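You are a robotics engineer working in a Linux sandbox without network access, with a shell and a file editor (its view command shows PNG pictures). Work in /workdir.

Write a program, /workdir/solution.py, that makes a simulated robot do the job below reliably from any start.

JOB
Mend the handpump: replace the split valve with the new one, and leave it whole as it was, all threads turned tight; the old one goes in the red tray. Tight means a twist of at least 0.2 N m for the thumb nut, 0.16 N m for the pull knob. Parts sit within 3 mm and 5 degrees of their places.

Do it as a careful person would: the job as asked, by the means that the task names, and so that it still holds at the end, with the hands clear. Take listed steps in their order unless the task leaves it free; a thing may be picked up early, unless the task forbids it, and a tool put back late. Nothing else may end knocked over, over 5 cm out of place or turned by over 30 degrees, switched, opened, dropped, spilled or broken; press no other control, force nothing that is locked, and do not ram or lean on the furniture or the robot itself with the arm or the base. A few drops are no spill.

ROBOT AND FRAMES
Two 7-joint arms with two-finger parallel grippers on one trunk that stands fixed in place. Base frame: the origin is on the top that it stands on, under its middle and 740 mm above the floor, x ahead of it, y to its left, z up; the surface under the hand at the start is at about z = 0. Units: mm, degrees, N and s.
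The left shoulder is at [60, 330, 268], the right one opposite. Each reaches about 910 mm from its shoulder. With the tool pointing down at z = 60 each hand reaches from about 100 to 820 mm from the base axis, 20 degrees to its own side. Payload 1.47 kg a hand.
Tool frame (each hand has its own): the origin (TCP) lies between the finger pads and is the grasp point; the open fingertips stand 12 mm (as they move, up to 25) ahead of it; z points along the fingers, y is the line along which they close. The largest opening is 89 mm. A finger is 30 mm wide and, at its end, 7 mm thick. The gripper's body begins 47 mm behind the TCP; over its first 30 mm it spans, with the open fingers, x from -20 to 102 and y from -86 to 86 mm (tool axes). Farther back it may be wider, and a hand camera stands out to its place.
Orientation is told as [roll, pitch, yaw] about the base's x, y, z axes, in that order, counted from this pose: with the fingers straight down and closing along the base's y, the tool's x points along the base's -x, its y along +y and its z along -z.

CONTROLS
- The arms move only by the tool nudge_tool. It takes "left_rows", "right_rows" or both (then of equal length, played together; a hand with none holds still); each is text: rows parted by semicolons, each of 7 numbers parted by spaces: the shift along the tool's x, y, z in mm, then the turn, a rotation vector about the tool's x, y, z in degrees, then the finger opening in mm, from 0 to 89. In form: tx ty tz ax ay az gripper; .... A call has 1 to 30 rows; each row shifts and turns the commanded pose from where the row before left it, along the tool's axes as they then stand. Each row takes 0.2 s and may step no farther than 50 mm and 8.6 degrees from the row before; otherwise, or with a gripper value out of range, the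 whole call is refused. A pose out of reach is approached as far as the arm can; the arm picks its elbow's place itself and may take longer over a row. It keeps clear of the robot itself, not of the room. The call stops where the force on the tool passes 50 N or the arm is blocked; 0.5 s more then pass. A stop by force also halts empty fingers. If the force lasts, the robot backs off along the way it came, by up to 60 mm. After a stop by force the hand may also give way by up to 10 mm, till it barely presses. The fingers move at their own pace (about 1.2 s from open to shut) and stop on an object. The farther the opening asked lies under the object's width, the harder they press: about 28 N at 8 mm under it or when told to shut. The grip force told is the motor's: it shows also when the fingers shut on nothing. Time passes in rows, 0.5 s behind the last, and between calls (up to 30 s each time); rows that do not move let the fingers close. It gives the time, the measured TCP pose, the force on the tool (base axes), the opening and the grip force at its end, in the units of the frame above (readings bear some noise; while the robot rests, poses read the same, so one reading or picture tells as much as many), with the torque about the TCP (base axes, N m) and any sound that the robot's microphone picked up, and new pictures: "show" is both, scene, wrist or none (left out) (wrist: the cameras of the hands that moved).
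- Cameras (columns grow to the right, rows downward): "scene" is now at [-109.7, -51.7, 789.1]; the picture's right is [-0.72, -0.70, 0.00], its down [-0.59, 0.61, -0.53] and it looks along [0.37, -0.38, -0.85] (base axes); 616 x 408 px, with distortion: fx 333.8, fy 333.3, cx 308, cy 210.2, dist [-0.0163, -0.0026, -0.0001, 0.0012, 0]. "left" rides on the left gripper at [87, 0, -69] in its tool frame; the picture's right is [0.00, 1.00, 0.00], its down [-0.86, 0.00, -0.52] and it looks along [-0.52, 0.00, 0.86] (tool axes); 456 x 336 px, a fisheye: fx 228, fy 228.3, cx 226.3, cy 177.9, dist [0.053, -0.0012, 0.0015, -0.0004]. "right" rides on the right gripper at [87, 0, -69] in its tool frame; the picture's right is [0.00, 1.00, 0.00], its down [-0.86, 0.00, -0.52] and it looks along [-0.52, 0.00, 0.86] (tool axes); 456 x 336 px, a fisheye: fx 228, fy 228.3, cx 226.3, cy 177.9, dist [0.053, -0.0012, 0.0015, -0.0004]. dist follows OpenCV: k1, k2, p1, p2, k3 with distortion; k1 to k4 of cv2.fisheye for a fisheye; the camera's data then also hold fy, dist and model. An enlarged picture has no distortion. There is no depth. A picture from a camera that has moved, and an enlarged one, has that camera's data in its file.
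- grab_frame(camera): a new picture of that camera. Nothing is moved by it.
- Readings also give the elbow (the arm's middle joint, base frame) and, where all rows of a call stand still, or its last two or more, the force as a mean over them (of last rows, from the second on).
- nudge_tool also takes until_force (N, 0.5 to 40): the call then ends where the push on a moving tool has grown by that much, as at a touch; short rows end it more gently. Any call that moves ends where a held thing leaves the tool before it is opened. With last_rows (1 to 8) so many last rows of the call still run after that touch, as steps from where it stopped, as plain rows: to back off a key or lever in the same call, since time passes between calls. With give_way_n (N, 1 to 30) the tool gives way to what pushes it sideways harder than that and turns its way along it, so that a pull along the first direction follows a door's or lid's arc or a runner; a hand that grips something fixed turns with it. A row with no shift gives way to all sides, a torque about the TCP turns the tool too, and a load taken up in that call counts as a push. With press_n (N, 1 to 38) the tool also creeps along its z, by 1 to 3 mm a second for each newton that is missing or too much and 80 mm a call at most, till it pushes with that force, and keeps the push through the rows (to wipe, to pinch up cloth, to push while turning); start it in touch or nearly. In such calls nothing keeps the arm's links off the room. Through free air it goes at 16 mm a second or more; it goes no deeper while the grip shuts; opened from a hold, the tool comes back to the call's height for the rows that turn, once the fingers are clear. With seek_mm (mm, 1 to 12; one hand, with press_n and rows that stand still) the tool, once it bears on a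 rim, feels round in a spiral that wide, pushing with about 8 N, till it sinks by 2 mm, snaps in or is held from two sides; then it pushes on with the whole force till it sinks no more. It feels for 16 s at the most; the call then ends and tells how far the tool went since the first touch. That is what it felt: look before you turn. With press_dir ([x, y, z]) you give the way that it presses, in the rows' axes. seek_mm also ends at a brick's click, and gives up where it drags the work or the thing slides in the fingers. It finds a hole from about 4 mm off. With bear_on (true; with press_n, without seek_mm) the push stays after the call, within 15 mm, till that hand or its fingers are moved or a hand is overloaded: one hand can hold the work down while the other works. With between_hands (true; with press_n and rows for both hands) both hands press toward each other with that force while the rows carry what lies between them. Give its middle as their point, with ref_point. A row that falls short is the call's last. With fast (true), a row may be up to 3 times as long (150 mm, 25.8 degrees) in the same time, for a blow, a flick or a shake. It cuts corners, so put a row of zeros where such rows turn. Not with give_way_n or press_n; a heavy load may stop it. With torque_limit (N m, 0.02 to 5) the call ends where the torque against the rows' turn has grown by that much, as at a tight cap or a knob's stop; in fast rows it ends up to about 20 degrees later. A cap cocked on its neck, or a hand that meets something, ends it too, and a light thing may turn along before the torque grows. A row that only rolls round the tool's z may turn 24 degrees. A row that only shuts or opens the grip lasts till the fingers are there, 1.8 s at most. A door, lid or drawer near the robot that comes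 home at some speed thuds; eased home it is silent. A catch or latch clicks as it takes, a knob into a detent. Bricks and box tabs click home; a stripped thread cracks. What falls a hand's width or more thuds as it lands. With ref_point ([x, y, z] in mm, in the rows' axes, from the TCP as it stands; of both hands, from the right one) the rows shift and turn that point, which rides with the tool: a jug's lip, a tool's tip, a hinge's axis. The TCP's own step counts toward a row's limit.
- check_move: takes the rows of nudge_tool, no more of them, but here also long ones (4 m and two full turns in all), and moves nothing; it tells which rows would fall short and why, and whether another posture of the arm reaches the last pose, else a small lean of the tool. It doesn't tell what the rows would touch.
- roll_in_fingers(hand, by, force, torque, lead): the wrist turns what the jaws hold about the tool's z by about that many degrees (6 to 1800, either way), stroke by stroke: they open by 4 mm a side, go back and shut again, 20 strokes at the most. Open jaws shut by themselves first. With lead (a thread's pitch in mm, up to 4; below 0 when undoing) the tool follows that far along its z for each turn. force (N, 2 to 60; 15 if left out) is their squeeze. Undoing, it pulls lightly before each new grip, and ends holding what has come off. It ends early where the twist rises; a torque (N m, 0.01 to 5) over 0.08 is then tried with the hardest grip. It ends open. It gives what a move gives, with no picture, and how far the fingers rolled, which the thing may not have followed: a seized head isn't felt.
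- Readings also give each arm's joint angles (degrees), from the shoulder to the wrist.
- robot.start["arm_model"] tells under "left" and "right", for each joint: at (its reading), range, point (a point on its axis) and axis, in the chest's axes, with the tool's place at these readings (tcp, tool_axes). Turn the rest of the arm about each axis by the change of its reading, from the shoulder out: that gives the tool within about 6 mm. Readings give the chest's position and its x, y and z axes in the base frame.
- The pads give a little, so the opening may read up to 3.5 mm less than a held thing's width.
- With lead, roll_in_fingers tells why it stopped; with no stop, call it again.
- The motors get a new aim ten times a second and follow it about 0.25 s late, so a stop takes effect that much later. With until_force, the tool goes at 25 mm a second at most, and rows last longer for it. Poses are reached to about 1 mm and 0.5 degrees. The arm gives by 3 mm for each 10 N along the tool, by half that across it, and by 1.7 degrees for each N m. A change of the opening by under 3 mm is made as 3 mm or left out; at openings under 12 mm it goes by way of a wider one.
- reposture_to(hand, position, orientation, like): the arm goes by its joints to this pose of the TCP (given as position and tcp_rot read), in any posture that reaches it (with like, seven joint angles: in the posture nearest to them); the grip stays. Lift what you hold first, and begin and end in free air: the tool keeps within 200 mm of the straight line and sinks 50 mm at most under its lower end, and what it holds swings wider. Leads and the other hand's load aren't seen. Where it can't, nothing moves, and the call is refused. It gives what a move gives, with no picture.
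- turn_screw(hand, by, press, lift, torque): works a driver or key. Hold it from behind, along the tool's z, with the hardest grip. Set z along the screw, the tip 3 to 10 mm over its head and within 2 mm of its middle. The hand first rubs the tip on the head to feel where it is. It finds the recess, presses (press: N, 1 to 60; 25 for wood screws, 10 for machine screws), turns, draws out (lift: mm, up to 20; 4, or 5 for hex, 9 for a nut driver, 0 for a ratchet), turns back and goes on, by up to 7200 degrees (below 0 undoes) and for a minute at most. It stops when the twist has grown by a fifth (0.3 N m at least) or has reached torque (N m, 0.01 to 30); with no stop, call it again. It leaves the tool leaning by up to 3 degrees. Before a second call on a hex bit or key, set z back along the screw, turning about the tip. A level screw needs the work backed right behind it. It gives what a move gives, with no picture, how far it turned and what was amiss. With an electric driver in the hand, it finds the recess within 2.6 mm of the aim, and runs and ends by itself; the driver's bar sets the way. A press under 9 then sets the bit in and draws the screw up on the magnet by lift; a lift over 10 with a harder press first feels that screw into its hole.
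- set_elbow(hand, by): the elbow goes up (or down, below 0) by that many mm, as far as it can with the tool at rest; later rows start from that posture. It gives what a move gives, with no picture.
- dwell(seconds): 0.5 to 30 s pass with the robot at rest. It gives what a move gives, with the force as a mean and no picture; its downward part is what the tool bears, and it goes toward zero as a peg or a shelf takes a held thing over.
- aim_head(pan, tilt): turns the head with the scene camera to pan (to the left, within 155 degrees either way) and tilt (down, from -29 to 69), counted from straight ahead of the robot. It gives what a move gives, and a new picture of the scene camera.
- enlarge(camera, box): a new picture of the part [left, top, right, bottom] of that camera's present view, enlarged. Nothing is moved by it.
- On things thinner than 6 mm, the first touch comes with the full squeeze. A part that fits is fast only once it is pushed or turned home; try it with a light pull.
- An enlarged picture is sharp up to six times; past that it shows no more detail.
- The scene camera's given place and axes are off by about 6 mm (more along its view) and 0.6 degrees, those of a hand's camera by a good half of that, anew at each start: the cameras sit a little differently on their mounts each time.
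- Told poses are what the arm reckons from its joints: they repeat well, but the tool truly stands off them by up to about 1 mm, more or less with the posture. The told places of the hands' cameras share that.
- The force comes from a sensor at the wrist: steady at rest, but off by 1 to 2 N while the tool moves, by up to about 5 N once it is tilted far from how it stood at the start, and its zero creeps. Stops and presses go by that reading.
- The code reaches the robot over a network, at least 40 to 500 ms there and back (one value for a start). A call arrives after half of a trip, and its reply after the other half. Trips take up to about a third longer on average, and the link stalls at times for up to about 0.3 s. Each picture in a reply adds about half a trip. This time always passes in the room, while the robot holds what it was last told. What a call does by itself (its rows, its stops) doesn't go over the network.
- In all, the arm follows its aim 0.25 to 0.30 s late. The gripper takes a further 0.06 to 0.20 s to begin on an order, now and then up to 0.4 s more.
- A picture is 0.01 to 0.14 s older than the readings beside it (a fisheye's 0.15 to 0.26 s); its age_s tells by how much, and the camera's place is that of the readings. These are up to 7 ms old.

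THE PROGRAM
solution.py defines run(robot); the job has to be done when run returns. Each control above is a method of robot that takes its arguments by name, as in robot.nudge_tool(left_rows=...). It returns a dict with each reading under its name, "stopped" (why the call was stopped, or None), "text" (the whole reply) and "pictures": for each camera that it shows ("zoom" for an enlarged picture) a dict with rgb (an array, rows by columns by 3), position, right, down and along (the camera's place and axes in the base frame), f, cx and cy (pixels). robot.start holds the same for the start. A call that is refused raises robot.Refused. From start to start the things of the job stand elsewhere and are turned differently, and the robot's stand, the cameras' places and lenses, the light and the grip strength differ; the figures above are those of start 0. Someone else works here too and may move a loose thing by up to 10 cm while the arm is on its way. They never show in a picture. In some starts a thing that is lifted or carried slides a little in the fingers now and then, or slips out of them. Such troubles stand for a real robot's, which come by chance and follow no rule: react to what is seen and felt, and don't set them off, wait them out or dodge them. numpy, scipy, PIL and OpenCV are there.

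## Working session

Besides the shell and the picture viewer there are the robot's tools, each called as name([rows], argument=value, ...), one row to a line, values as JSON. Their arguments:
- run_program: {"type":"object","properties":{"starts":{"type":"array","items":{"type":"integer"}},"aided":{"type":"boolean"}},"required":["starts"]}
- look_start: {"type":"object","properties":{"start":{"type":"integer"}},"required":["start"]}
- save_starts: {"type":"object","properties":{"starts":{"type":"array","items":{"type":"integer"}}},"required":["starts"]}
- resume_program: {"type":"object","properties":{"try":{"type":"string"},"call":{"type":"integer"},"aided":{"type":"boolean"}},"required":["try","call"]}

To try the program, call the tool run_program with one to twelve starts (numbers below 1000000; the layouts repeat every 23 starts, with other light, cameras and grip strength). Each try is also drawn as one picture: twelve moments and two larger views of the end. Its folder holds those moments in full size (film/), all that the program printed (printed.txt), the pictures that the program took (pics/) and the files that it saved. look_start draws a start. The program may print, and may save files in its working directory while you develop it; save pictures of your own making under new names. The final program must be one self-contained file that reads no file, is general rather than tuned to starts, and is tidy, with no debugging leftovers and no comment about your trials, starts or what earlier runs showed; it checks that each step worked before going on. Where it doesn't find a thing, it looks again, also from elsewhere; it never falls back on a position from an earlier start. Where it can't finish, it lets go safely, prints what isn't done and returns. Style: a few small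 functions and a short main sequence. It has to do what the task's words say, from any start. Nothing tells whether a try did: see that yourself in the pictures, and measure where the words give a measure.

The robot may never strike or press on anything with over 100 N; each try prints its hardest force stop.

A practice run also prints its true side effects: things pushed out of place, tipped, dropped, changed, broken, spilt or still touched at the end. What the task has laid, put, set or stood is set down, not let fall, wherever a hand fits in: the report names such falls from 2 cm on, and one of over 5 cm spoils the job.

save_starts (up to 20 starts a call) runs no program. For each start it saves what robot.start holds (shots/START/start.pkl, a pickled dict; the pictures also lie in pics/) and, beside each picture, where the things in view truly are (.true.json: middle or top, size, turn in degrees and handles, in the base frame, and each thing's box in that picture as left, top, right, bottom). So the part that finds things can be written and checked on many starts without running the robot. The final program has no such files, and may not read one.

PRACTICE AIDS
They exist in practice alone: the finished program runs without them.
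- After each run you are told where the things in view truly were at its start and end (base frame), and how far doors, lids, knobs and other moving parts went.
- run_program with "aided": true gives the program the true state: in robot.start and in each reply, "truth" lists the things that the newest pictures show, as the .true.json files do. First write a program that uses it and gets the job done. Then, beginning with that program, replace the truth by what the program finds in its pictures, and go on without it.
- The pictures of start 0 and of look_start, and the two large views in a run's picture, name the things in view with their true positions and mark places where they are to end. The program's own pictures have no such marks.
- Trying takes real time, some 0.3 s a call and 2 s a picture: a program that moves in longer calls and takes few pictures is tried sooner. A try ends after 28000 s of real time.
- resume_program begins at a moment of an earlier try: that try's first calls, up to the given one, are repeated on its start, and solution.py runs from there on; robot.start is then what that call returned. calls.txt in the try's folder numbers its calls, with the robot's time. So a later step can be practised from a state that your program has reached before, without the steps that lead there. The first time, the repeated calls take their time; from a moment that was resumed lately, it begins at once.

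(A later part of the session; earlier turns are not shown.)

```bash
cd /workdir; cat src/a_motion.py src/c_bench.py
```

```text
"""Mend the handpump: open it, swap the split valve for the new one, close it and tighten its threads."""
from contextlib import suppress
from dataclasses import dataclass, replace

import cv2
import numpy as np
from scipy import ndimage, optimize, signal
from scipy.spatial.transform import Rotation

# The pump, in mm. Its two tie rods lie on a line through its axis; heights are above the table.
ROD_SPAN, ROD_TOP, PITCH = 52, 166, 1.25
THREAD_START, NUT_HOME = 154.5, 147
HEAD_RISE, EAR_TOP = 46.5, 21
FOOT_BOLTS = [(along, across) for along in (-69, 69) for across in (-31, 31)]
NUT_TWIST, KNOB_TWIST = 0.3, 0.24
TRAY = 120, 96

# A pose of the tool is (x, y, z, yaw, tilt). The tilt is about the line of the jaws; above 0 it lifts the camera's side.
UP, TURN, TILT = np.eye(5)[2:]
LEAN = -15  # the tilt that keeps the wrist out where the work is close to the arm's base

# The hand as discs: offset toward its camera, along its jaws and toward the arm's base; radius; height over the TCP.
HAND = [(0, 0, 0, 34, -26), (0, 55, 0, 26, 20), (0, -55, 0, 26, 20), (0, 0, 0, 60, 42), (92, 0, 0, 20, 47),
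        (-45, 0, 0, 30, 80), (0, 0, 0, 45, 130), (0, 0, 76, 55, 185), (0, 0, 160, 55, 210)]
GIVE = np.array([0.15, 0.15, 0.3])  # mm by which the arm gives for each newton
SHUNNED = 245  # an arm does not get this close to the other's base
TALL, CRUISE = 280, 350  # the height allowed for unknown things, and one at which the TCP passes over them
XS, YS = np.arange(-300, 750, 4.0), np.arange(-800, 800, 4.0)


class Trouble(Exception):
    """A step did not work."""


def require(condition, complaint):
    if not condition:
        raise Trouble(complaint)


def wrap(angle):
    return (angle + 180) % 360 - 180


def heading(angle):
    return np.stack([np.cos(np.radians(angle)), np.sin(np.radians(angle))], -1)


def bearing(vector):
    return np.degrees(np.arctan2(vector[..., 1], vector[..., 0]))


def apart(a, b):
    return np.linalg.norm(np.asarray(a)[..., :2] - np.asarray(b)[..., :2], axis=-1)


def at_height(pose, z):
    return np.r_[pose[:2], z, pose[3:]]


def tool_axes(roll, pitch, yaw):
    return Rotation.from_euler("xyz", [roll, pitch, yaw], degrees=True).as_matrix() @ np.diag([-1.0, 1.0, -1.0])


def eased(steps):
    """Fractions of a way of so many steps, with shorter ones at both ends."""
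    count = int(np.ceil(steps))
    if count < 2:
        return np.ones(1)
    pace = np.r_[0.35, 0.7, np.ones(count - 2), 0.7, 0.35]
    return np.cumsum(pace) / pace.sum()


# ---------------------------------------------------------------- moving

class Arm:
    """One arm with its hand and the camera on it."""

    def __init__(self, robot, side):
        self.robot, self.side = robot, side
        model = robot.start["arm_model"][side]
        self.base, self.roll_sense = np.array(model["point"][0][:2]), np.sign(model["axis"][6][2])
        self.other_base = self.base * (1, -1)
        self.mount, self.bias, self.grip, self.idle_twist = np.zeros(6), np.zeros(3), 89, 0
        self.note(robot.start)
        self.sync()

    def note(self, reply):
        """Take in the readings. Tilts go in steps of 3 degrees, so that their scatter does not build up."""
        def read(name):
            return np.array(reply[f"{self.side}_{name}"], float)
        self.lean = read("tcp_rot")[:2]
        self.pose = np.r_[read("position"), read("tcp_rot")[2], 3 * round(self.lean[1] / 3)]
        self.force = np.array(reply.get(f"{self.side}_mean force", read("contact_force")), float)
        self.twist, self.width, self.joints = read("ft_torque")[2] - self.idle_twist, float(read("width")), read("joint angles")
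        return reply

    def sync(self):
        self.aim, self.aim_lean = self.pose.copy(), self.lean.copy()

    def tare(self):
        """The sensor's zero creeps: what it reads with the hand in free air counts as no twist."""
        self.idle_twist, self.twist = self.idle_twist + self.twist, 0

    def wrist_angle(self, pose):
        """0 where the hand's camera faces away from the arm's base."""
        return wrap(pose[..., 3] - bearing(pose[..., :2] - self.base) - 180)

    def wrist_place(self, pose):
        return pose[..., :2] + 247 * np.sin(np.radians(pose[..., 4:])) * heading(pose[..., 3])

    def stretch(self, pose):
        """How far the wrist is from the shoulder. Under 115 mm, the elbow would swing down over the table."""
        height = pose[..., 2] + 247 * np.cos(np.radians(pose[..., 4]))
        return np.hypot(apart(self.wrist_place(pose), self.base) - 76, height - 268)

    def facing(self, xy, z, wrist):
        return np.r_[xy[:2], z, bearing(xy[:2] - self.base) + 180 + wrist, 0]

    def rows(self, poses, grips):
        """The rows that lead the commanded pose through these poses, as a call's argument."""
        rows, place, axes = [], self.aim[:3], tool_axes(*self.aim_lean, self.aim[3])
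        for pose, grip in zip(poses, grips):
            goal = tool_axes(0, pose[4], pose[3])
            turn = Rotation.from_matrix(axes.T @ goal).as_rotvec(degrees=True)
            rows.append(" ".join(f"{v:.3f}" for v in (*axes.T @ (pose[:3] - place), *turn, grip)))
            place, axes = pose[:3], goal
        return {f"{self.side}_rows": "; ".join(rows)}

    def play(self, poses, grips=None, **options):
        """Run through the poses; tells whether a touch or twist asked for in the options ended it."""
        poses = np.array(poses, float)
        grips = np.broadcast_to(self.grip if grips is None else grips, len(poses))
        for i in range(0, len(poses), 30):
            part = poses[i:i + 30]
            reply = self.note(self.robot.nudge_tool(**self.rows(part, grips[i:i + 30]), **options))
            self.aim, self.aim_lean, self.grip = part[-1].copy(), np.r_[0, part[-1, 4]], grips[i:i + 30][-1]
            if reply["stopped"] or "out of reach" in reply["text"] or np.linalg.norm(self.pose[:3] - self.aim[:3]) > 8:
                self.sync()
                why = reply["stopped"] or "out of reach"
                upset = any(words in why for words in ("left the tool", "blocked", "out of reach"))
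                require(options and not upset, f"the arm was stopped: {why}")
                return True
        return False

    def line(self, goal, step):
        """Poses along a straight line, which starts and ends gently."""
        change = goal - self.aim
        change[3] = wrap(change[3])
        return self.aim + np.outer(eased(max(np.linalg.norm(change[:3]) / step, np.hypot(*change[3:]) / 8)), change)

    def arc(self, stops, step):
        """Poses that lead round the arm's base through the stops, the wrist staying within its range."""
        polar = np.array([[apart(pose, self.base), bearing(pose[:2] - self.base), pose[2], self.wrist_angle(pose), pose[4]]
                          for pose in (self.aim, *stops)])
        roll = self.joints[6] * self.roll_sense
        polar[0, 3] = roll + wrap(polar[0, 3] - roll)
        legs = []
        for start, change in zip(polar, np.diff(polar, axis=0)):
            length = np.linalg.norm([change[0], np.radians(change[1]) * (start[0] + max(change[0], 0)), change[2]])
            legs.append(start + np.outer(eased(max(length / step, np.hypot(change[1] + change[3], change[4]) / 8)), change))
        radius, angle, z, wrist, tilt = np.vstack(legs).T
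        return np.c_[self.base + radius[:, None] * heading(angle), z, angle + 180 + wrist, tilt]

    def fly(self, poses):
        """Run through free air, where the readings tell how far the commanded pose has drifted."""
        self.play(poses)
        self.aim[:3] += 0.5 * (self.pose[:3] - self.aim[:3])
        self.aim[3] += 0.5 * wrap(self.pose[3] - self.aim[3])
        self.aim_lean = 0.5 * (self.aim_lean + self.lean)

    def swing_out(self, radius, angle):
        if self.aim[2] < 400:
            self.level(400)
        self.fly(self.arc([self.facing(self.base + radius * heading(angle), 430, 0)], 45))

    def level(self, z, step=30):
        self.fly(self.line(at_height(self.aim, z), step))

    def centre(self, goal):
        for _ in range(4):
            self.fly(self.line(goal, 15))
            if apart(self.pose, goal) < 0.35:
                break

    def feel(self, goal, force, step=1.5):
        """Go straight toward the goal; tells whether something stopped the tool, twice in the same place."""
        touch = np.inf
        while self.play(self.line(goal, step), until_force=force):
            if np.linalg.norm(self.pose[:3] - touch) < 0.6:
                return True
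            touch = self.pose[:3]
        return False

    def seek(self):
        """Feel round for the hole that the held thing has missed."""
        self.note(self.robot.nudge_tool(**self.rows([self.aim] * 3, [self.grip] * 3), press_n=8, seek_mm=4))
        self.sync()

    def jaws(self, opening):
        self.play([self.aim] * 2, [self.grip, opening])

    def bears(self):
        """The steady downward pull on the tool."""
        self.play([self.aim] * 3)
        return -self.force[2]

    def raise_elbow(self):
        self.note(self.robot.set_elbow(hand=self.side, by=200))

    def tuck_elbow(self):
        """Close to its base the arm gets low only with the elbow swung to its left."""
        if self.joints[2] > -10:
            like = self.joints + (self.joints[2] + 30) * np.array([0.6, 0, -1, 0, -1, 0, 0.6])
            self.note(self.robot.reposture_to(hand=self.side, position=self.aim[:3].tolist(), like=like.tolist(),
                                              orientation=[0, float(self.aim[4]), float(wrap(self.aim[3]))]))

    def reaches(self, poses):
        return "every row is in reach" in self.robot.check_move(**self.rows(poses, [self.grip] * len(poses)))["text"]

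    def frame(self):
        return self.robot.grab_frame(camera=self.side)["pictures"][self.side]

    def close_up(self, point, span):
        """An enlarged picture of what lies within the span round a point."""
        frame = self.frame()
        pixels = project(frame, point + span * np.c_[heading(np.arange(0, 360, 45)), np.zeros(8)])
        box = np.clip(np.r_[pixels.min(0), pixels.max(0)], 0, frame["rgb"].shape[1::-1] * 2)
        zoom = self.robot.enlarge(camera=self.side, box=box.astype(int).tolist())["pictures"]["zoom"]
        return remounted(tinted(zoom), self.mount, self.bias)


# ---------------------------------------------------------------- the bench

@dataclass(eq=False)
class Thing:
    """Something on the table, as an upright cylinder; its place is the middle of its foot."""
    name: str
    radius: float
    height: float
    place: np.ndarray = None
    yaw: float = 0
    stalk: float = 0    # the height of a thin upper part


@dataclass(eq=False)
class Part(Thing):
    hold: float = 0     # the TCP's height over its foot in the grip
    width: float = 0    # where it is gripped
    gap: float = 0      # the opening to take it and let it go
    rings: tuple = ()   # round edges to know it by: radius, height over its foot
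    likeness: float = 0.5
    ways: tuple = ()    # ways to hold it in the pump, the plainest first, each as the three that follow
    grips: tuple = ()   # the tool's yaws, from the pump's, at which the hand fits there
    tilt: float = 0
    sweep: int = 0      # how far a nut is turned to either side of that yaw
    fallen: Thing = None    # the same part lying on its side
    inverted: Thing = None  # and lying upside down
    upright: Thing = None   # of those two: the part as it should stand
    tip: int = 0        # of those two: how far the hand tips it to set it down
    size: tuple = ()    # of a part on its side: along its axis and across it
    seat: np.ndarray = None
    untouched: bool = False
    home: float = None  # of a nut: the TCP's height with the fingertips on it, as it was found

    def __post_init__(self):
        self.fallen, self.inverted = (form and replace(form, upright=self) for form in (self.fallen, self.inverted))

    def poses(self, places, yaws, tilt):
        """The tool's poses that hold the part at these places, with these yaws; a tilted finger has a lower corner."""
        x, y, z = np.transpose(places)
        return np.stack(np.broadcast_arrays(x, y, z + self.hold + 0.2 * abs(tilt), yaws, tilt), -1)


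def new_parts():
    between_rods = [((33, -33, 147, -147), tilt, 0) for tilt in (0, -3)]
    beside_knob = [((0, 180), 0, 40)] + [((off, -off, 180 - off, off - 180), -3, 40 - off) for off in (20, 24, 28)]
    fallen_nut = Part("fallen nut", 16, 26, hold=28, width=24.5, gap=38, grips=(0,), tilt=LEAN, tip=66, size=(13, 26))
    inverted_nut = Part("upside-down nut", 16, 17, hold=28, width=24.5, gap=38, grips=range(0, 360, 20), tilt=LEAN, tip=81,
                        rings=((12.8, 12.6), (4.4, 16.6)))
    fallen_barrel = Part("fallen barrel", 43, 52, hold=35, width=51.5, gap=77, grips=(0, 180), tilt=LEAN, tip=66, size=(70, 52))
    nuts = [Part(f"{which} thumb nut", 13, 17, hold=31, width=24.5, gap=33, rings=((12.8, 16.6), (4.4, 16.6)),
                 ways=beside_knob, fallen=fallen_nut, inverted=inverted_nut) for which in ("first", "second")]
    head = Part("head", 75, 75, stalk=177, hold=165, width=39.5, gap=60, rings=((20, 164), (18, 171), (16, 174)),
                likeness=0.3, ways=[((90, -90), 0, 0)])
    barrel = Part("barrel", 27, 68, hold=76, width=51.5, gap=68, rings=((26, 68), (23, 68)), likeness=0.65,
                  ways=between_rods, fallen=fallen_barrel)
    valves = [Part(f"{which} valve", 26, 19, hold=35, width=16, gap=26, rings=((26, 4), (13, 8), (8, 19)), ways=between_rods)
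              for which in ("split", "new")]
    return nuts, head, barrel, *valves


class Bench:
    """A map of the table top. What is neither bare wood nor a known thing counts as tall."""

    def __init__(self, views):
        self.cells, self.colours, self.brass, self.things = plane(XS, YS, 0), fused(views, XS, YS), brass_map(views), []
        votes = sum((sample(view, bare_wood(view), self.cells) > 0.5) * 1 for view in views)
        wood = ndimage.binary_opening(votes >= 2, iterations=3)
        patches = ndimage.label(wood)[0]
        table = patches == np.argmax(np.bincount(patches[wood]))
        self.top = cv2.fillConvexPoly(table * np.uint8(0), cv2.convexHull(cv2.findNonZero(table * np.uint8(1))), 1) > 0
        self.bare = ndimage.binary_opening(table & (votes >= 3), iterations=3)
        self.to_edge = 4 * ndimage.distance_transform_edt(self.bare)

    def near_wood(self, reach):
        return self.top & (4 * ndimage.distance_transform_edt(~self.bare) < reach)

    def find(self, colour, size):
        """The likeliest place and turn of an oblong thing of this colour and size."""
        place, turn, _ = find_patch(colour(self.colours) * self.near_wood(size[1] / 2 + 20), XS, YS, size)
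        return np.r_[place, 0], turn

    def find_valve(self, pump, ruled_out):
        """The likeliest place of the new valve: a disc that is yellower and lighter than the table on all its sides."""
        red, blue, bright = np.moveaxis(self.colours, -1, 0)
        ring = np.uint8(abs(np.hypot(*np.mgrid[-10:11, -10:11]) - 9.5) < 0.5)
        scores = np.min([cv2.GaussianBlur(image, (0, 0), 2.7) - cv2.dilate(cv2.GaussianBlur(image, (0, 0), 1.2), ring)
                         for image in (-blue - abs(red), bright - blue - abs(red))], 0)
        scores *= self.near_wood(46) * np.exp(-(apart(self.cells, pump + (100, 0, 0)) / 500) ** 2)
        for place, radius in ruled_out:
            scores[apart(self.cells, place) < radius] = 0
        return np.r_[peak(scores, XS, YS)[0], 0]

    def find_brass(self, views, ruled_out):
        """The likeliest place where brass has come to lie since the map was made, if any."""
        scores = brass_map(views) * self.near_wood(60) * (self.to_tall > 15) * (ndimage.maximum_filter(self.brass, 7) < 0.12)
        for place, radius in ruled_out:
            scores[apart(self.cells, place) < radius] = 0
        place, score = peak(ndimage.gaussian_filter(scores, 1), XS, YS)
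        return np.r_[place, 0] if score > 0.14 else None

    def mark_tall(self, known):
        unknown = self.top & ~self.bare
        for place, radius in known:
            unknown &= apart(self.cells, place) > radius
        self.to_tall = 4 * ndimage.distance_transform_edt(~ndimage.binary_opening(unknown, iterations=5))

    @staticmethod
    def at(image, xy):
        return ndimage.map_coordinates(image, [(xy[..., 0] - XS[0]) / 4, (xy[..., 1] - YS[0]) / 4], order=0, mode="nearest")

    def room(self, poses, base, load=None, skip=()):
        """For each pose, the least gap that the hand and its load leave to what stands on the table."""
        out, side, back, radius, up = np.array(HAND + ([(0, 0, 0, load.radius, -load.hold)] if load else [])).T[..., None]
        tilt = np.outer(np.arange(len(up)) < len(HAND), np.radians(poses[:, 4]))
        sin, cos = np.sin(tilt), np.cos(tilt)
        offsets = out * cos - up * sin, side, back
        directions = heading(poses[:, 3] + 180), heading(poses[:, 3] + 90), heading(bearing(base - poses[:, :2]))
        middle = poses[:, :2] + sum(offset[..., None] * direction for offset, direction in zip(offsets, directions))
        bottom = poses[:, 2] + up * cos + out * sin - radius * abs(sin)
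        gaps = [np.maximum(self.at(self.to_tall, middle) - radius, bottom - TALL)]
        gaps += [np.maximum(apart(middle, thing.place) - girth - radius, bottom - thing.place[2] - height)
                 for thing in self.things if thing is not load and thing not in skip
                 for girth, height in ((thing.radius, thing.height), (min(thing.radius, 25), thing.stalk))]
        return np.min(gaps, (0, 1))
```

```bash
cd /workdir; sed -n 1,300p src/d_job.py
```

```text
# ---------------------------------------------------------------- the job

class Job:
    def __init__(self, robot):
        self.robot, self.arms = robot, [Arm(robot, side) for side in ("left", "right")]
        self.nuts, self.head, self.barrel, self.old_valve, self.new_valve = new_parts()
        self.pump, self.tray = Thing("pump", 60, ROD_TOP), Thing("tray", 70, 24)
        self.kept_free = Thing("berth for the head", 60, 0)
        self.views, self.false_leads = [], []
        self.arm = self.worker = self.helper = None
        self.held, self.held_shift, self.held_turn, self.held_tilt = None, 0, 0, 0

    # ---- getting about

    def route(self, goal, *beyond):
        """A level way to over the goal, as low as leaves room: straight round, or turning the hand out in front."""
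        arm = self.arm
        front = [arm.facing(arm.base + (330, 0), arm.aim[2], arm.wrist_angle(pose)) for pose in (arm.aim, goal)]
        for stops in ([], front):
            way = np.vstack([arm.aim, arm.arc([*stops, at_height(goal, arm.aim[2])], 35)])
            for z in np.arange(max(min(arm.aim[2], CRUISE), goal[2]), 490, 10):
                way[:, 2] = z
                if self.bench.room(way, arm.base, self.held).min() > 14:
                    break
            if arm.reaches([*way[:-1:len(way) // 25 + 1], way[-1], goal, *beyond]):
                return way
        return None

    def travel(self, goal):
        """Go up as far as the way needs, across, and gently down to the pose."""
        arm, way = self.arm, self.route(goal)
        require(way is not None, "the arm finds no way there")
        if abs(arm.joints[2]) > 25 and way[0, 2] > arm.aim[2]:
            arm.level(way[0, 2])
            arm.raise_elbow()
        arm.fly([*arm.line(way[0], 30), *way[1:]])
        if apart(goal, arm.base) < 230 and goal[2] < 150:
            arm.tuck_elbow()
        elif abs(arm.joints[2]) > 25:
            arm.raise_elbow()
        require(way[0, 2] < goal[2] + 1 or not arm.feel(goal, 6, 10), "something is in the hand's way")

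    def rate(self, poses, sweep=0, room=None):
        """Poses are better the more room they leave and the less they wind the wrist or fold the arm."""
        if room is None:
            beneath = [thing for thing in self.bench.things if apart(thing.place, poses[0]) < thing.radius]
            room = self.bench.room(poses, self.arm.base, self.held, beneath)
        wrist, fold = abs(self.arm.wrist_angle(poses)) + sweep, np.maximum(135 - self.arm.stretch(poses), 0)
        scores = np.minimum(room, 35) - 0.08 * wrist - 3 * np.maximum(wrist - 135, 0) - fold
        return np.where(fold > np.where(poses[:, 4] < 0, 42, 20), -np.inf, scores)

    def choose(self, poses, scores):
        """The best of the poses that the arm can reach from above."""
        for _ in range(40):
            pose = poses[np.argmax(scores)]
            if scores.max() > -np.inf and self.route(pose) is not None:
                return pose
            scores = np.where((abs(poses - pose) < (18, 18, 18, 10, 3)).all(1), -np.inf, scores)
        raise Trouble("the arm cannot reach the place")

    def hover(self, place, z, wrist=None, back=0):
        """Bring the hand over a place, or so far back from it; higher up where it has no room."""
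        poses = np.array([self.arm.facing(place, z + up, angle) for up in (0, 50, 100, 150) for angle in range(-120, 121, 20)])
        poses[:, :2] += back * heading(poses[:, 3])
        room = self.bench.room(poses, self.arm.base, self.held)
        wish = 0.6 * (poses[:, 2] - z) + (0 if wrist is None else abs(self.arm.wrist_angle(poses) - wrist))
        self.travel(self.choose(poses, self.rate(poses, room=room) - wish - 200 * (room < 5)))

    def rest(self, arm):
        """Swing an arm out to its side; the left one only as far as its shoulder, which then bulges forward, stays clear."""
        angles = np.linspace(bearing(arm.pose[:2] - arm.base), 90 * np.sign(arm.base[1]), 12)
        clear = (self.bench.at(self.bench.to_tall, arm.base + 100 * heading(angles - 90)) > 75) | (arm.side == "right")
        arm.swing_out(360, angles[max(np.argmin(np.r_[clear, False]) - 1, 0)])
        arm.raise_elbow()

    def use(self, arm):
        if arm is not self.arm:
            self.rest(self.arm)
            self.arm = arm

    # ---- looking

    def look_round(self):
        """Pictures of the whole table, from other places on each call. The left arm's shoulder needs room to swing out."""
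        radius = 420 - len(self.views) % 30 * 4
        self.arms[1].swing_out(radius, -15)
        for arm, angles in zip(self.arms, ((-50, -20), (55, 20, -15, -50, -90))):
            for angle in angles:
                arm.swing_out(radius, angle)
                if angle in (angles[0], angles[-1]):
                    arm.raise_elbow()
                self.views.append(tinted(arm.frame()))
        self.views += [tinted(self.robot.aim_head(pan=pan, tilt=64)["pictures"]["scene"]) for pan in (55, -55, 0)]

    def survey(self):
        """Map the table, pick the arm that has the most room, and measure the pump and the new valve with it."""
        self.look_round()
        bench = self.bench = Bench(self.views[-20:])
        self.pump.place, self.pump.yaw = bench.find(greenness, (165, 88))
        self.tray.place, self.tray.yaw = bench.find(redness, TRAY)
        posts = [(0, 0), *(arm.base for arm in self.arms)]
        ruled_out = [(place, 65) for place in (self.pump.place, *posts)] + [(place, 40) for place in self.false_leads[-2:]]
        self.new_valve.place = bench.find_valve(self.pump.place, ruled_out)
        bench.things = [self.pump, self.tray, self.new_valve]
        bench.mark_tall(zip((self.pump.place, self.tray.place, self.new_valve.place, *posts), (110, 90, 45, 100, 100, 100)))
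        self.worker, self.helper = sorted(self.arms, key=lambda arm: min(apart(it.place, arm.base) for it in bench.things))
        self.arm = self.worker
        self.rest(self.helper)
        self.measure_pump()
        if not self.finds(self.new_valve):
            self.false_leads.append(self.new_valve.place)
            raise Trouble("the new valve is not seen")
        self.kept_free.place = np.r_[self.berth(self.head, 0)[:2], 0]
        bench.things.append(self.kept_free)

    def measure_pump(self):
        arm = self.arm
        arm.mount, views = np.zeros(6), []
        for wrist in (-100, 0, 100):
            self.hover(self.pump.place, 270, wrist)
            views.append(arm.close_up(self.pump.place + (0, 0, 160), 85))
        pump, arm.mount = fit_pump(views, np.r_[self.pump.place[:2], self.pump.yaw])
        pump[2] = spout_side([remounted(view, arm.mount) for view in views], pump)
        self.set_seats(pump)
        for part in (*self.nuts, self.head, self.barrel, self.old_valve, self.new_valve):
            self.check_grips(part)
        for part in (*self.nuts, self.head, self.barrel, self.old_valve):
            part.place = np.r_[part.seat[:2], NUT_HOME if part in self.nuts else part.seat[2]]
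            part.yaw, part.untouched = pump[2], True
            self.bench.things.append(part)

    def set_seats(self, pump):
        self.pump.place, self.pump.yaw = np.r_[pump[:2], 0], pump[2]
        for part, along, z in ((self.nuts[0], ROD_SPAN, THREAD_START), (self.nuts[1], -ROD_SPAN, THREAD_START),
                               (self.head, 0, 43), (self.barrel, 0, 28), (self.old_valve, 0, 24), (self.new_valve, 0, 24)):
            part.seat = np.r_[on_pump(pump, along), z]

    def trust_feel(self):
        """The fingers have felt where the rods stand; that corrects the pump's place and what the camera sees."""
        first, second = (nut.seat[:2] for nut in self.nuts)
        self.arm.bias[:2] += (first + second) / 2 - self.pump.place[:2]
        self.set_seats(np.r_[(first + second) / 2, bearing(first - second)])

    def check_grips(self, part):
        """Keep those ways to hold the part in the pump that the arm reaches with room to spare, the best first."""
        for grips, part.tilt, part.sweep in part.ways:
            poses, sweep = part.poses(part.seat, self.pump.yaw + np.array(grips), part.tilt), part.sweep * TURN
            scores = self.rate(poses, part.sweep)
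            good = [i for i in np.argsort(-scores)
                    if scores[i] > -np.inf and self.route(poses[i], poses[i] + sweep, poses[i] - sweep) is not None]
            if good:
                part.grips = [grips[i] for i in good if scores[i] > scores[good[0]] - 12]
                return
        raise Trouble(f"the arm cannot reach the {part.name}")

    def seat_pose(self, part, z):
        """The best pose to hold the part in the pump, with its foot at this height."""
        return part.poses(np.r_[part.seat[:2], z], self.pump.yaw + part.grips[0], part.tilt)

    def sights(self, part, place):
        """Look for a part at a place from close by, and note just where it is if it is there."""
        with suppress(Trouble):
            if not part.upright and apart(place, part.seat) < 30:
                place = part.seat
                self.travel(self.seat_pose(part, place[2] + 70))
            else:
                require(self.bench.at(self.bench.to_tall, place[None]) > 15, "something tall stands there")
                require(apart(place, self.arm.other_base) > SHUNNED, "the other arm is in the way")
                self.hover(place, place[2] + part.hold + 70)
            view = self.arm.close_up(place + (0, 0, part.rings[0][1]), part.rings[0][0] + 22)
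            found, score = fit_part(view, place, part)
            if score > part.likeness and not (part.inverted and score < fit_part(view, place, part.inverted)[1] + 0.04):
                part.place = np.r_[found, place[2]]
                if part is self.new_valve:
                    part.yaw = valve_yaw(view, part.place)
                return True
        return False

    def other_parts(self, part):
        return [thing for thing in self.bench.things if isinstance(thing, Part) and thing is not part]

    def guesses(self, part):
        """Where to look for a part: where it was, then where wider views from several sides show its like."""
        last, pump = part.place, np.r_[self.pump.place[:2], self.pump.yaw]
        tried = [thing.place for thing in self.other_parts(part)] + [on_pump(pump, *bolt) for bolt in FOOT_BOLTS]
        yield last
        for wrist in (0, 100, -100):
            with suppress(Trouble):
                self.hover(last, 340, wrist)
                view = self.arm.close_up(np.r_[last[:2], part.rings[0][1]], 170)
                place, score = find_rings(view, last, part.rings, 150, 1.2, tried)
                if score > 0.6 * part.likeness:
                    tried.append(place)
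                    yield np.r_[place, 0]

    def finds(self, part):
        return any(self.sights(part, place) for place in self.guesses(part))

    def locate(self, thing, colour, size, back=0):
        """Look for an oblong thing by its colour, round where it was, till it is seen from above; gives that view."""
        for wrist in (None, None, 90, None, -90, None):
            self.hover(thing.place, 260, wrist, back)
            view = self.arm.close_up(thing.place, 1.6 * max(size))
            xs, ys = np.add.outer(thing.place[:2], np.arange(-50, 51) * max(size) / 30)
            likeness = np.nan_to_num(colour(sample(view, view["tint"], plane(xs, ys, 20))))
            place, yaw, contrast = find_patch(likeness, xs, ys, size)
            near = apart(place, thing.place) < 5 + max(size) / 8
            if contrast > 0.25:
                thing.place, thing.yaw = np.r_[place, 0], yaw
                if near:
                    return view
        raise Trouble(f"the {thing.name} is not seen")

    # ---- taking and leaving parts

    def grips_it(self, part):
        return abs(self.arm.width - part.width) < 3.5

    def take(self, part):
        self.use(self.worker)
        self.arm.jaws(part.gap + 12)
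        if not part.untouched and not self.finds(part):
            self.recover(part)
        part.untouched = False
        self.pick_up(part)

    def pick_up(self, part):
        in_pump = not part.upright and apart(part.place, part.seat) < 8
        if in_pump and part in self.nuts:
            self.unscrew(part)
        elif in_pump:
            self.grasp(part, self.seat_pose(part, part.seat[2]), part.gap)
        else:
            self.grasp(part, self.grip_pose(part), part.gap + 12)
        self.hold(part, part.seat if in_pump else part.place)
        if part is self.head:
            self.lift_head(in_pump)
        else:
            self.arm.level(self.arm.aim[2] + 15, 4)

    def grip_pose(self, part):
        """How to take a part from the table: as it goes into the pump, if that is possible."""
        yaws = np.r_[part.yaw + np.array(part.grips), [] if part.upright else range(0, 360, 20)]
        poses = np.vstack([part.poses(part.place, yaws, tilt) for tilt in {part.tilt, 0, LEAN}])
        awkward = (poses[:, 4] != part.tilt) | (np.arange(len(poses)) % len(yaws) >= len(part.grips))
        return self.choose(poses, self.rate(poses) - 25 * awkward - 0.3 * abs(poses[:, 4] - part.tilt))

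    def grasp(self, part, pose, opening):
        """Come down round the part and grip it. A nut that the fingers snag on is next tried from another side."""
        arm = self.arm
        arm.jaws(opening)
        self.travel(pose + 30 * UP)
        arm.centre(pose + 30 * UP)
        arm.tare()
        arm.feel(pose, 6, 4)
        if arm.pose[2] > pose[2] + 8:
            part.yaw += 50 * (part in self.nuts)
            raise Trouble(f"the fingers hit something at the {part.name}")
        arm.jaws(part.width - 10)

    def hold(self, part, place):
        """Note how the part at this place sits in the fingers."""
        require(self.grips_it(part), f"the fingers missed the {part.name}")
        pose = self.arm.pose
        self.held, self.held_turn, self.held_tilt = part, pose[3] - part.yaw, pose[4]
        self.held_shift = (place[:2] - pose[:2]) @ heading(pose[3])

    def recover(self, part):
        """Search the whole table for a lost part. What is not there, but was lost at the pump, is felt for in its seat."""
        self.look_round()
        self.rest(self.helper)
        known = [(thing.place, min(thing.radius, 30) + 12) for thing in self.other_parts(part)]
        place = self.bench.find_brass(self.views[-10:], known + [(lead, 30) for lead in self.false_leads[-2:]])
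        if place is None:
            require(apart(part.place, self.pump.place) < 90, f"the {part.name} is not seen")
            part.place = part.seat.copy()
            return
        self.false_leads.append(place)
        self.fetch(part, place)
        self.use(self.worker)
        require(self.finds(part), f"the {part.name} is not seen")

    def fetch(self, part, place):
        """Bring a stray part within the working arm's reach, and a quarter turn nearer to upright if it has tipped."""
        if apart(place, self.helper.base) <= SHUNNED:
            self.use(self.helper)
        stray = next((form for form in (part, part.inverted) if form and self.sights(form, place)), part.fallen)
        require(stray, f"the {part.name} is not seen")
        if stray is part.fallen:
            stray.place = place
            view = self.locate(stray, brassiness, stray.size, 75)
            stray.yaw = hub_side(view, stray.place, stray.yaw)
        part.place = stray.place
        self.false_leads.pop()
        if stray is not part or self.arm is self.helper:
            self.pick_up(stray)
            self.park(stray)
```

```bash
cd /workdir; sed -n 300,570p src/d_job.py
```

```text
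    def stand_up(self, pose):
        """Lower the tipped part till it rests on its rim, and let it settle."""
        arm, part = self.arm, self.held
        self.travel(pose + 30 * UP)
        require(arm.feel(pose - 22 * UP, 3), f"the {part.name} does not touch down")
        self.held, part.upright.place = None, np.r_[arm.pose[:2], 0]
        arm.jaws(part.gap + 12)
        arm.fly(arm.line(arm.aim + np.r_[50 * heading(pose[3]), 100, 0, 0], 20))

    def lift_head(self, in_pump):
        """The head, the gasket and the guide plate come along on the plunger."""
        empty = self.arm.bears()
        self.arm.level(CRUISE if in_pump else 185, 5)
        require(self.arm.bears() - empty > 4.5, "the head does not hang on the plunger")

    def let_go(self, z):
        part, arm = self.held, self.arm
        require(self.grips_it(part), f"the {part.name} has slipped out")
        part.place = np.r_[arm.pose[:2] + self.held_shift * heading(arm.pose[3]), z]
        part.yaw, self.held = arm.pose[3] - self.held_turn, None
        arm.jaws(part.gap)
        arm.level(z + max(part.height, part.stalk) + 43, 15)

    def set_down(self, pose):
        self.travel(pose + 15 * UP)
        require(self.arm.feel(pose - 12 * UP, 4), f"the {self.held.name} does not touch down")
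        self.let_go(0)

    def berth(self, part, tilt):
        """A pose that stands the part on bare wood and leaves room for the work to come."""
        bench, arm = self.bench, self.arm
        spots = bench.cells[::3, ::3][bench.to_edge[::3, ::3] > min(part.radius, 35) + 22]
        spots = spots[(spots[:, 0] > 80) & (apart(spots, (0, 0)) > part.radius + 150)]
        for user in (arm, self.worker):
            spots = spots[(abs(apart(spots, user.base) - 410) < 195) & (apart(spots, user.other_base) > SHUNNED + 10)]
        yaws = [self.pump.yaw + part.grips[0]] if part is self.head else range(0, 360, 30)
        poses = np.vstack([part.poses(spots, yaw, tilt) for yaw in yaws])
        room = bench.room(poses, arm.base, part, [self.kept_free if part is self.head else part.upright])
        regrip = wrap(part.grips[0] - self.held_turn) if part is self.new_valve else 0
        if regrip:
            room = np.minimum(room, bench.room(poses + regrip * TURN + (part.tilt - tilt) * TILT, arm.base, part))
        require((room > 8).any(), f"there is no room for the {part.name}")
        crowding = sum(np.maximum(part.radius + (115 if part.height > 30 else 80) - apart(poses, thing.place), 0)
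                       for thing in (self.pump, self.tray, self.new_valve) if thing is not part)
        crowding += sum(weight * np.maximum(gap - apart(arm.wrist_place(poses), post), 0)
                        for post, gap, weight in ((arm.base, 250, 1), (arm.other_base, 350, 0.5), ((0, 0), 170, 2)))
        scores = self.rate(poses + regrip / 2 * TURN, abs(regrip) / 2, room) - 0.6 * crowding - 0.05 * apart(poses, arm.pose)
        return self.choose(poses[room > 8], (scores + 0.4 * np.minimum(bench.at(bench.to_edge, poses), 80))[room > 8])

    def park(self, part):
        pose = self.berth(part, min(self.held_tilt + part.tip, 66))
        try:
            (self.stand_up if part.tip else self.set_down)(pose)
        except Trouble:
            if self.grips_it(part):
                self.bench.things.append(Thing("something in the way", 40, 30, np.r_[pose[:2], 0]))
            raise

    def discard(self, part):
        """Lay the held part in the tray, off its middle or with the hand leaning if that is easier to reach."""
        self.locate(self.tray, redness, TRAY)
        tray = np.r_[self.tray.place[:2], self.tray.yaw]
        spots = np.array([np.r_[on_pump(tray, along, across), 4] for along in (0, -20, 20) for across in (0, -9, 9)])
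        poses = np.vstack([part.poses(spots, yaw, tilt) for yaw in range(0, 360, 20) for tilt in {self.held_tilt, LEAN}])
        awkward = 2 * np.maximum(SHUNNED + 5 - apart(poses, self.arm.other_base), 0) + abs(poses[:, 4] - self.held_tilt)
        self.set_down(self.choose(poses, self.rate(poses) - 0.5 * apart(poses, tray) - awkward))
        self.locate(self.tray, redness, TRAY)
        require(apart(part.place, self.tray.place) < 40, f"the {part.name} is not in the tray")

    # ---- putting the pump together

    def insert(self, part, force=8):
        """Lower the held part to its seat, feeling round for it if need be."""
        arm, grips = self.arm, np.array(part.grips)
        grip = grips[np.argmin(abs(wrap(grips - self.held_turn)))]
        if abs(wrap(grip - self.held_turn)) < 5:
            grip = self.held_turn
        require(grip == self.held_turn or part is not self.new_valve, "the valve is held the wrong way round")
        require(abs(self.held_shift) < 4 and self.held_tilt == part.tilt, f"the {part.name} is held askew")
        pose = part.poses(part.seat, self.pump.yaw + grip, part.tilt)
        pose[:2] -= self.held_shift * heading(pose[3])
        self.travel(pose + 20 * UP)
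        arm.centre(pose + 20 * UP)
        require(arm.feel(pose - 5 * UP, force), f"the {part.name} finds no seat")
        if arm.pose[2] > pose[2] + 1.8:
            arm.seek()
        require(abs(arm.pose[2] - pose[2]) < 3, f"the {part.name} does not go to its seat")
        self.let_go(part.seat[2])

    def fit_valve(self, valve):
        self.insert(valve)
        require(self.finds(valve), "the valve is not seen")
        require(apart(valve.place, valve.seat) < 2.5 and abs(wrap(valve.yaw - self.pump.yaw)) < 3, "the valve sits askew")

    def thread_head(self, head):
        """Hang the head over the rods by what its holes show and lower it; tells whether the rods went through."""
        arm = self.arm
        arm.level(345, 5)
        for _ in range(3):
            weight, ears = arm.bears(), arm.pose[:3] + (0, 0, EAR_TOP - head.hold)
            guess = np.r_[ears[:2], arm.pose[3] - self.held_turn]
            seen = np.mean([ear_holes(arm.close_up(ears, 75), guess, ears[2]) for _ in range(2)], 0)
            self.held_turn, error = arm.pose[3] - seen[2], np.r_[head.seat[:2] - seen[:2], 0, wrap(self.pump.yaw - seen[2]), 0]
            arm.centre(arm.pose + error)
            if np.linalg.norm(error) < 1.2:
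                break
        upper, lower = at_height(arm.pose, 310), np.r_[0.65 * arm.pose[:2] + 0.35 * head.seat[:2], 275, arm.pose[3:]]
        return all(not arm.feel(goal, 3) and arm.bears() > weight - 2 for goal in (upper, lower))

    def fit_head(self, head):
        """Lower the head onto the barrel, push the plunger down upright, and try the knob's thread."""
        arm, home = self.arm, head.seat[2] + head.hold
        self.travel(np.r_[head.seat[:2], 345, self.pump.yaw + self.held_turn, self.held_tilt])
        require(any(self.thread_head(head) for _ in range(4)), "the head catches on the rods")
        arm.feel(at_height(arm.aim, home + HEAD_RISE - 5), 4)
        require(arm.pose[2] < home + HEAD_RISE + 6, "the head does not sit on the barrel")
        axis = head.seat[:2] - self.held_shift * heading(arm.pose[3])
        arm.centre(np.r_[axis, arm.pose[2:]])
        arm.feel(at_height(arm.aim, home), 12)
        require(arm.pose[2] < home + 8, "the plunger does not go down")
        unwound, tight = arm.aim.copy(), self.wind(KNOB_TWIST, 60)
        arm.play([arm.aim + min(wrap(unwound[3] - arm.aim[3]), 8) * TURN])
        self.let_go(head.seat[2])
        require(tight, "the knob does not get tight")

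    def gauge(self, nut):
        """Feel the nut's height with the fingertips astride its rod; end with the open jaws round it."""
        arm, over = self.arm, self.seat_pose(nut, THREAD_START + 18)
        arm.jaws(nut.gap)
        if apart(arm.pose, over) > 5:
            self.travel(over)
        arm.centre(over)
        arm.jaws(14)
        arm.tare()
        require(arm.feel(over - 20 * UP, 3), f"the {nut.name} is not felt on its rod")
        arm.play([arm.aim - 1.5 * UP] * 2)
        nut.home = nut.home or arm.pose[2]
        nut.place[2] = NUT_HOME + arm.pose[2] - nut.home
        arm.play([arm.aim + 5 * UP] * 2, [14, nut.gap])
        require(not arm.feel(at_height(over, nut.place[2] + nut.hold), 6, 4), f"the fingers hit something at the {nut.name}")

    def stroke(self, nut, sense, pace=20, **options):
        """Let the nut go, go back, grip it and turn it: undoing with sense 1, under a light pull; else under a light push."""
        arm, start = self.arm, self.seat_pose(nut, nut.place[2]) - sense * nut.sweep * TURN
        back = start + np.outer(np.linspace(wrap(arm.aim[3] - start[3]), 0, 5), TURN)
        arm.play([arm.aim, arm.aim, *back, start], [arm.grip] + [nut.gap] * 6 + [nut.width - 10])
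        self.feel_rod(nut)
        angles = np.arange(2 * nut.sweep, 0, -pace)[::-1]
        stopped = arm.play(start + sense * (1.5 * UP + np.outer(angles, TURN + PITCH / 360 * UP)), **options)
        self.feel_rod(nut)
        if not stopped:
            arm.aim[:3] += 0.3 * (arm.pose[:3] - GIVE * arm.force - arm.aim[:3])
        nut.place[2] = np.clip(nut.place[2] + PITCH * wrap(arm.pose[3] - start[3]) / 360, NUT_HOME - 2, THREAD_START)
        return stopped

    def feel_rod(self, nut):
        """Jaws that are shut on a nut have its rod midway between them."""
        require(self.grips_it(nut), f"the fingers missed the {nut.name}")
        across = heading(self.arm.pose[3] + 90)
        nut.seat[:2] += 0.3 * across * (across @ (self.arm.pose[:2] - nut.seat[:2]))
        nut.place[:2] = nut.seat[:2]

    def unscrew(self, nut):
        self.gauge(nut)
        for _ in range(2000 // nut.sweep):
            self.stroke(nut, 1)
            loose = nut.place[2] > THREAD_START - 1.5 and self.arm.force[2] > -2
            if loose and not self.arm.feel(self.arm.aim + 5 * UP, 5, 1):
                return
        raise Trouble(f"the {nut.name} does not come off")

    def wind(self, twist, most):
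        """Turn on clockwise in small steps; tells whether the twist rose to this much."""
        for _ in range(int(most / 2)):
            if self.arm.twist >= twist:
                break
            self.arm.play([self.arm.aim - 2 * TURN] * 2)
        return self.arm.twist >= twist

    def start_nut(self, nut):
        """Screw the nut on till it stands just over the guide plate, which one nut alone would tip."""
        self.insert(nut, 4)
        for _ in range(5):
            self.gauge(nut)
            if nut.place[2] < NUT_HOME + 0.8:
                return
            for _ in range(int(min(nut.place[2] - NUT_HOME - 0.3, 6) / (PITCH * 2 * nut.sweep / 360))):
                require(not (self.stroke(nut, -1, torque_limit=0.25) and self.wind(0.2, 8)), f"the {nut.name} binds")
        raise Trouble(f"the {nut.name} does not run down")

    def tighten(self, nut, twist):
        self.gauge(nut)
        tight = any(self.stroke(nut, -1, 4, torque_limit=0.8 * twist + 0.04) and self.wind(twist, 8)
                    for _ in range(800 // nut.sweep))
        self.arm.jaws(nut.gap)
        require(tight and abs(nut.place[2] - NUT_HOME) < 2.5, f"the {nut.name} does not get tight in its place")

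    # ---- steps and their upsets

    def shift(self, part, put):
        if self.held and (self.held is not part or self.arm is self.helper or put not in (self.park, self.discard)):
            self.park(self.held)
        if not self.held:
            self.take(part)
        put(part)

    def take_stock(self):
        """A part that has left the fingers is to be looked for below them; an empty hand draws back from the work."""
        part, arm = self.held, self.arm
        if part and not self.grips_it(part):
            part = part.upright or part
            over_seat = apart(arm.pose, part.seat) < 8
            part.place, self.held = np.r_[arm.pose[:2], part.seat[2] * over_seat], None
        if arm and not self.held and arm.aim[2] < TALL:
            arm.jaws(min(arm.width + 10, 89))
            arm.level(arm.aim[2] + 50, 10)

    def manage(self, name, step, *args):
        """Do a step, in up to eight tries."""
        for _ in range(8):
            try:
                self.take_stock()
                step(*args)
                return True
            except (Trouble, self.robot.Refused) as trouble:
                print(f"{name}: {trouble}")
        return False

    def withdraw(self):
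        if self.held:
            self.park(self.held)
        if self.arm:
            self.arm.level(max(self.arm.aim[2], 400))

    def lower_here(self):
        """The last resort: lower what is held till it rests on something, and let it go."""
        if self.held:
            self.arm.feel(at_height(self.arm.aim, self.held.hold - 5), 4, 4)
            self.let_go(self.arm.pose[2] - self.held.hold)


def run(robot):
    job = Job(robot)
    first, second = job.nuts
    steps = [("find the pump, the new valve and the tray", job.survey),
             ("take off the first nut", job.shift, first, job.park),
             ("take off the second nut", job.shift, second, job.park),
             ("note where the rods were felt", job.trust_feel),
             ("lift off the head", job.shift, job.head, job.park),
             ("lift out the barrel", job.shift, job.barrel, job.park),
             ("put the split valve in the tray", job.shift, job.old_valve, job.discard),
             ("put in the new valve", job.shift, job.new_valve, job.fit_valve),
             ("put back the barrel", job.shift, job.barrel, job.insert),
             ("put back the head", job.shift, job.head, job.fit_head),
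             ("run down the second nut", job.shift, second, job.start_nut),
             ("run down the first nut", job.shift, first, job.start_nut),
             ("make the first nut snug", job.tighten, first, 0.12),
             ("tighten the second nut", job.tighten, second, NUT_TWIST),
             ("tighten the first nut", job.tighten, first, NUT_TWIST),
             ("try the second nut again", job.tighten, second, NUT_TWIST)]
    while steps and job.manage(*steps[0]):
        steps.pop(0)
    if not job.manage("clear the hand", job.withdraw):
        job.manage("let go", job.lower_here)
    print("Not done: " + "; ".join(name for name, *_ in steps) if steps else "The pump is mended.")
```

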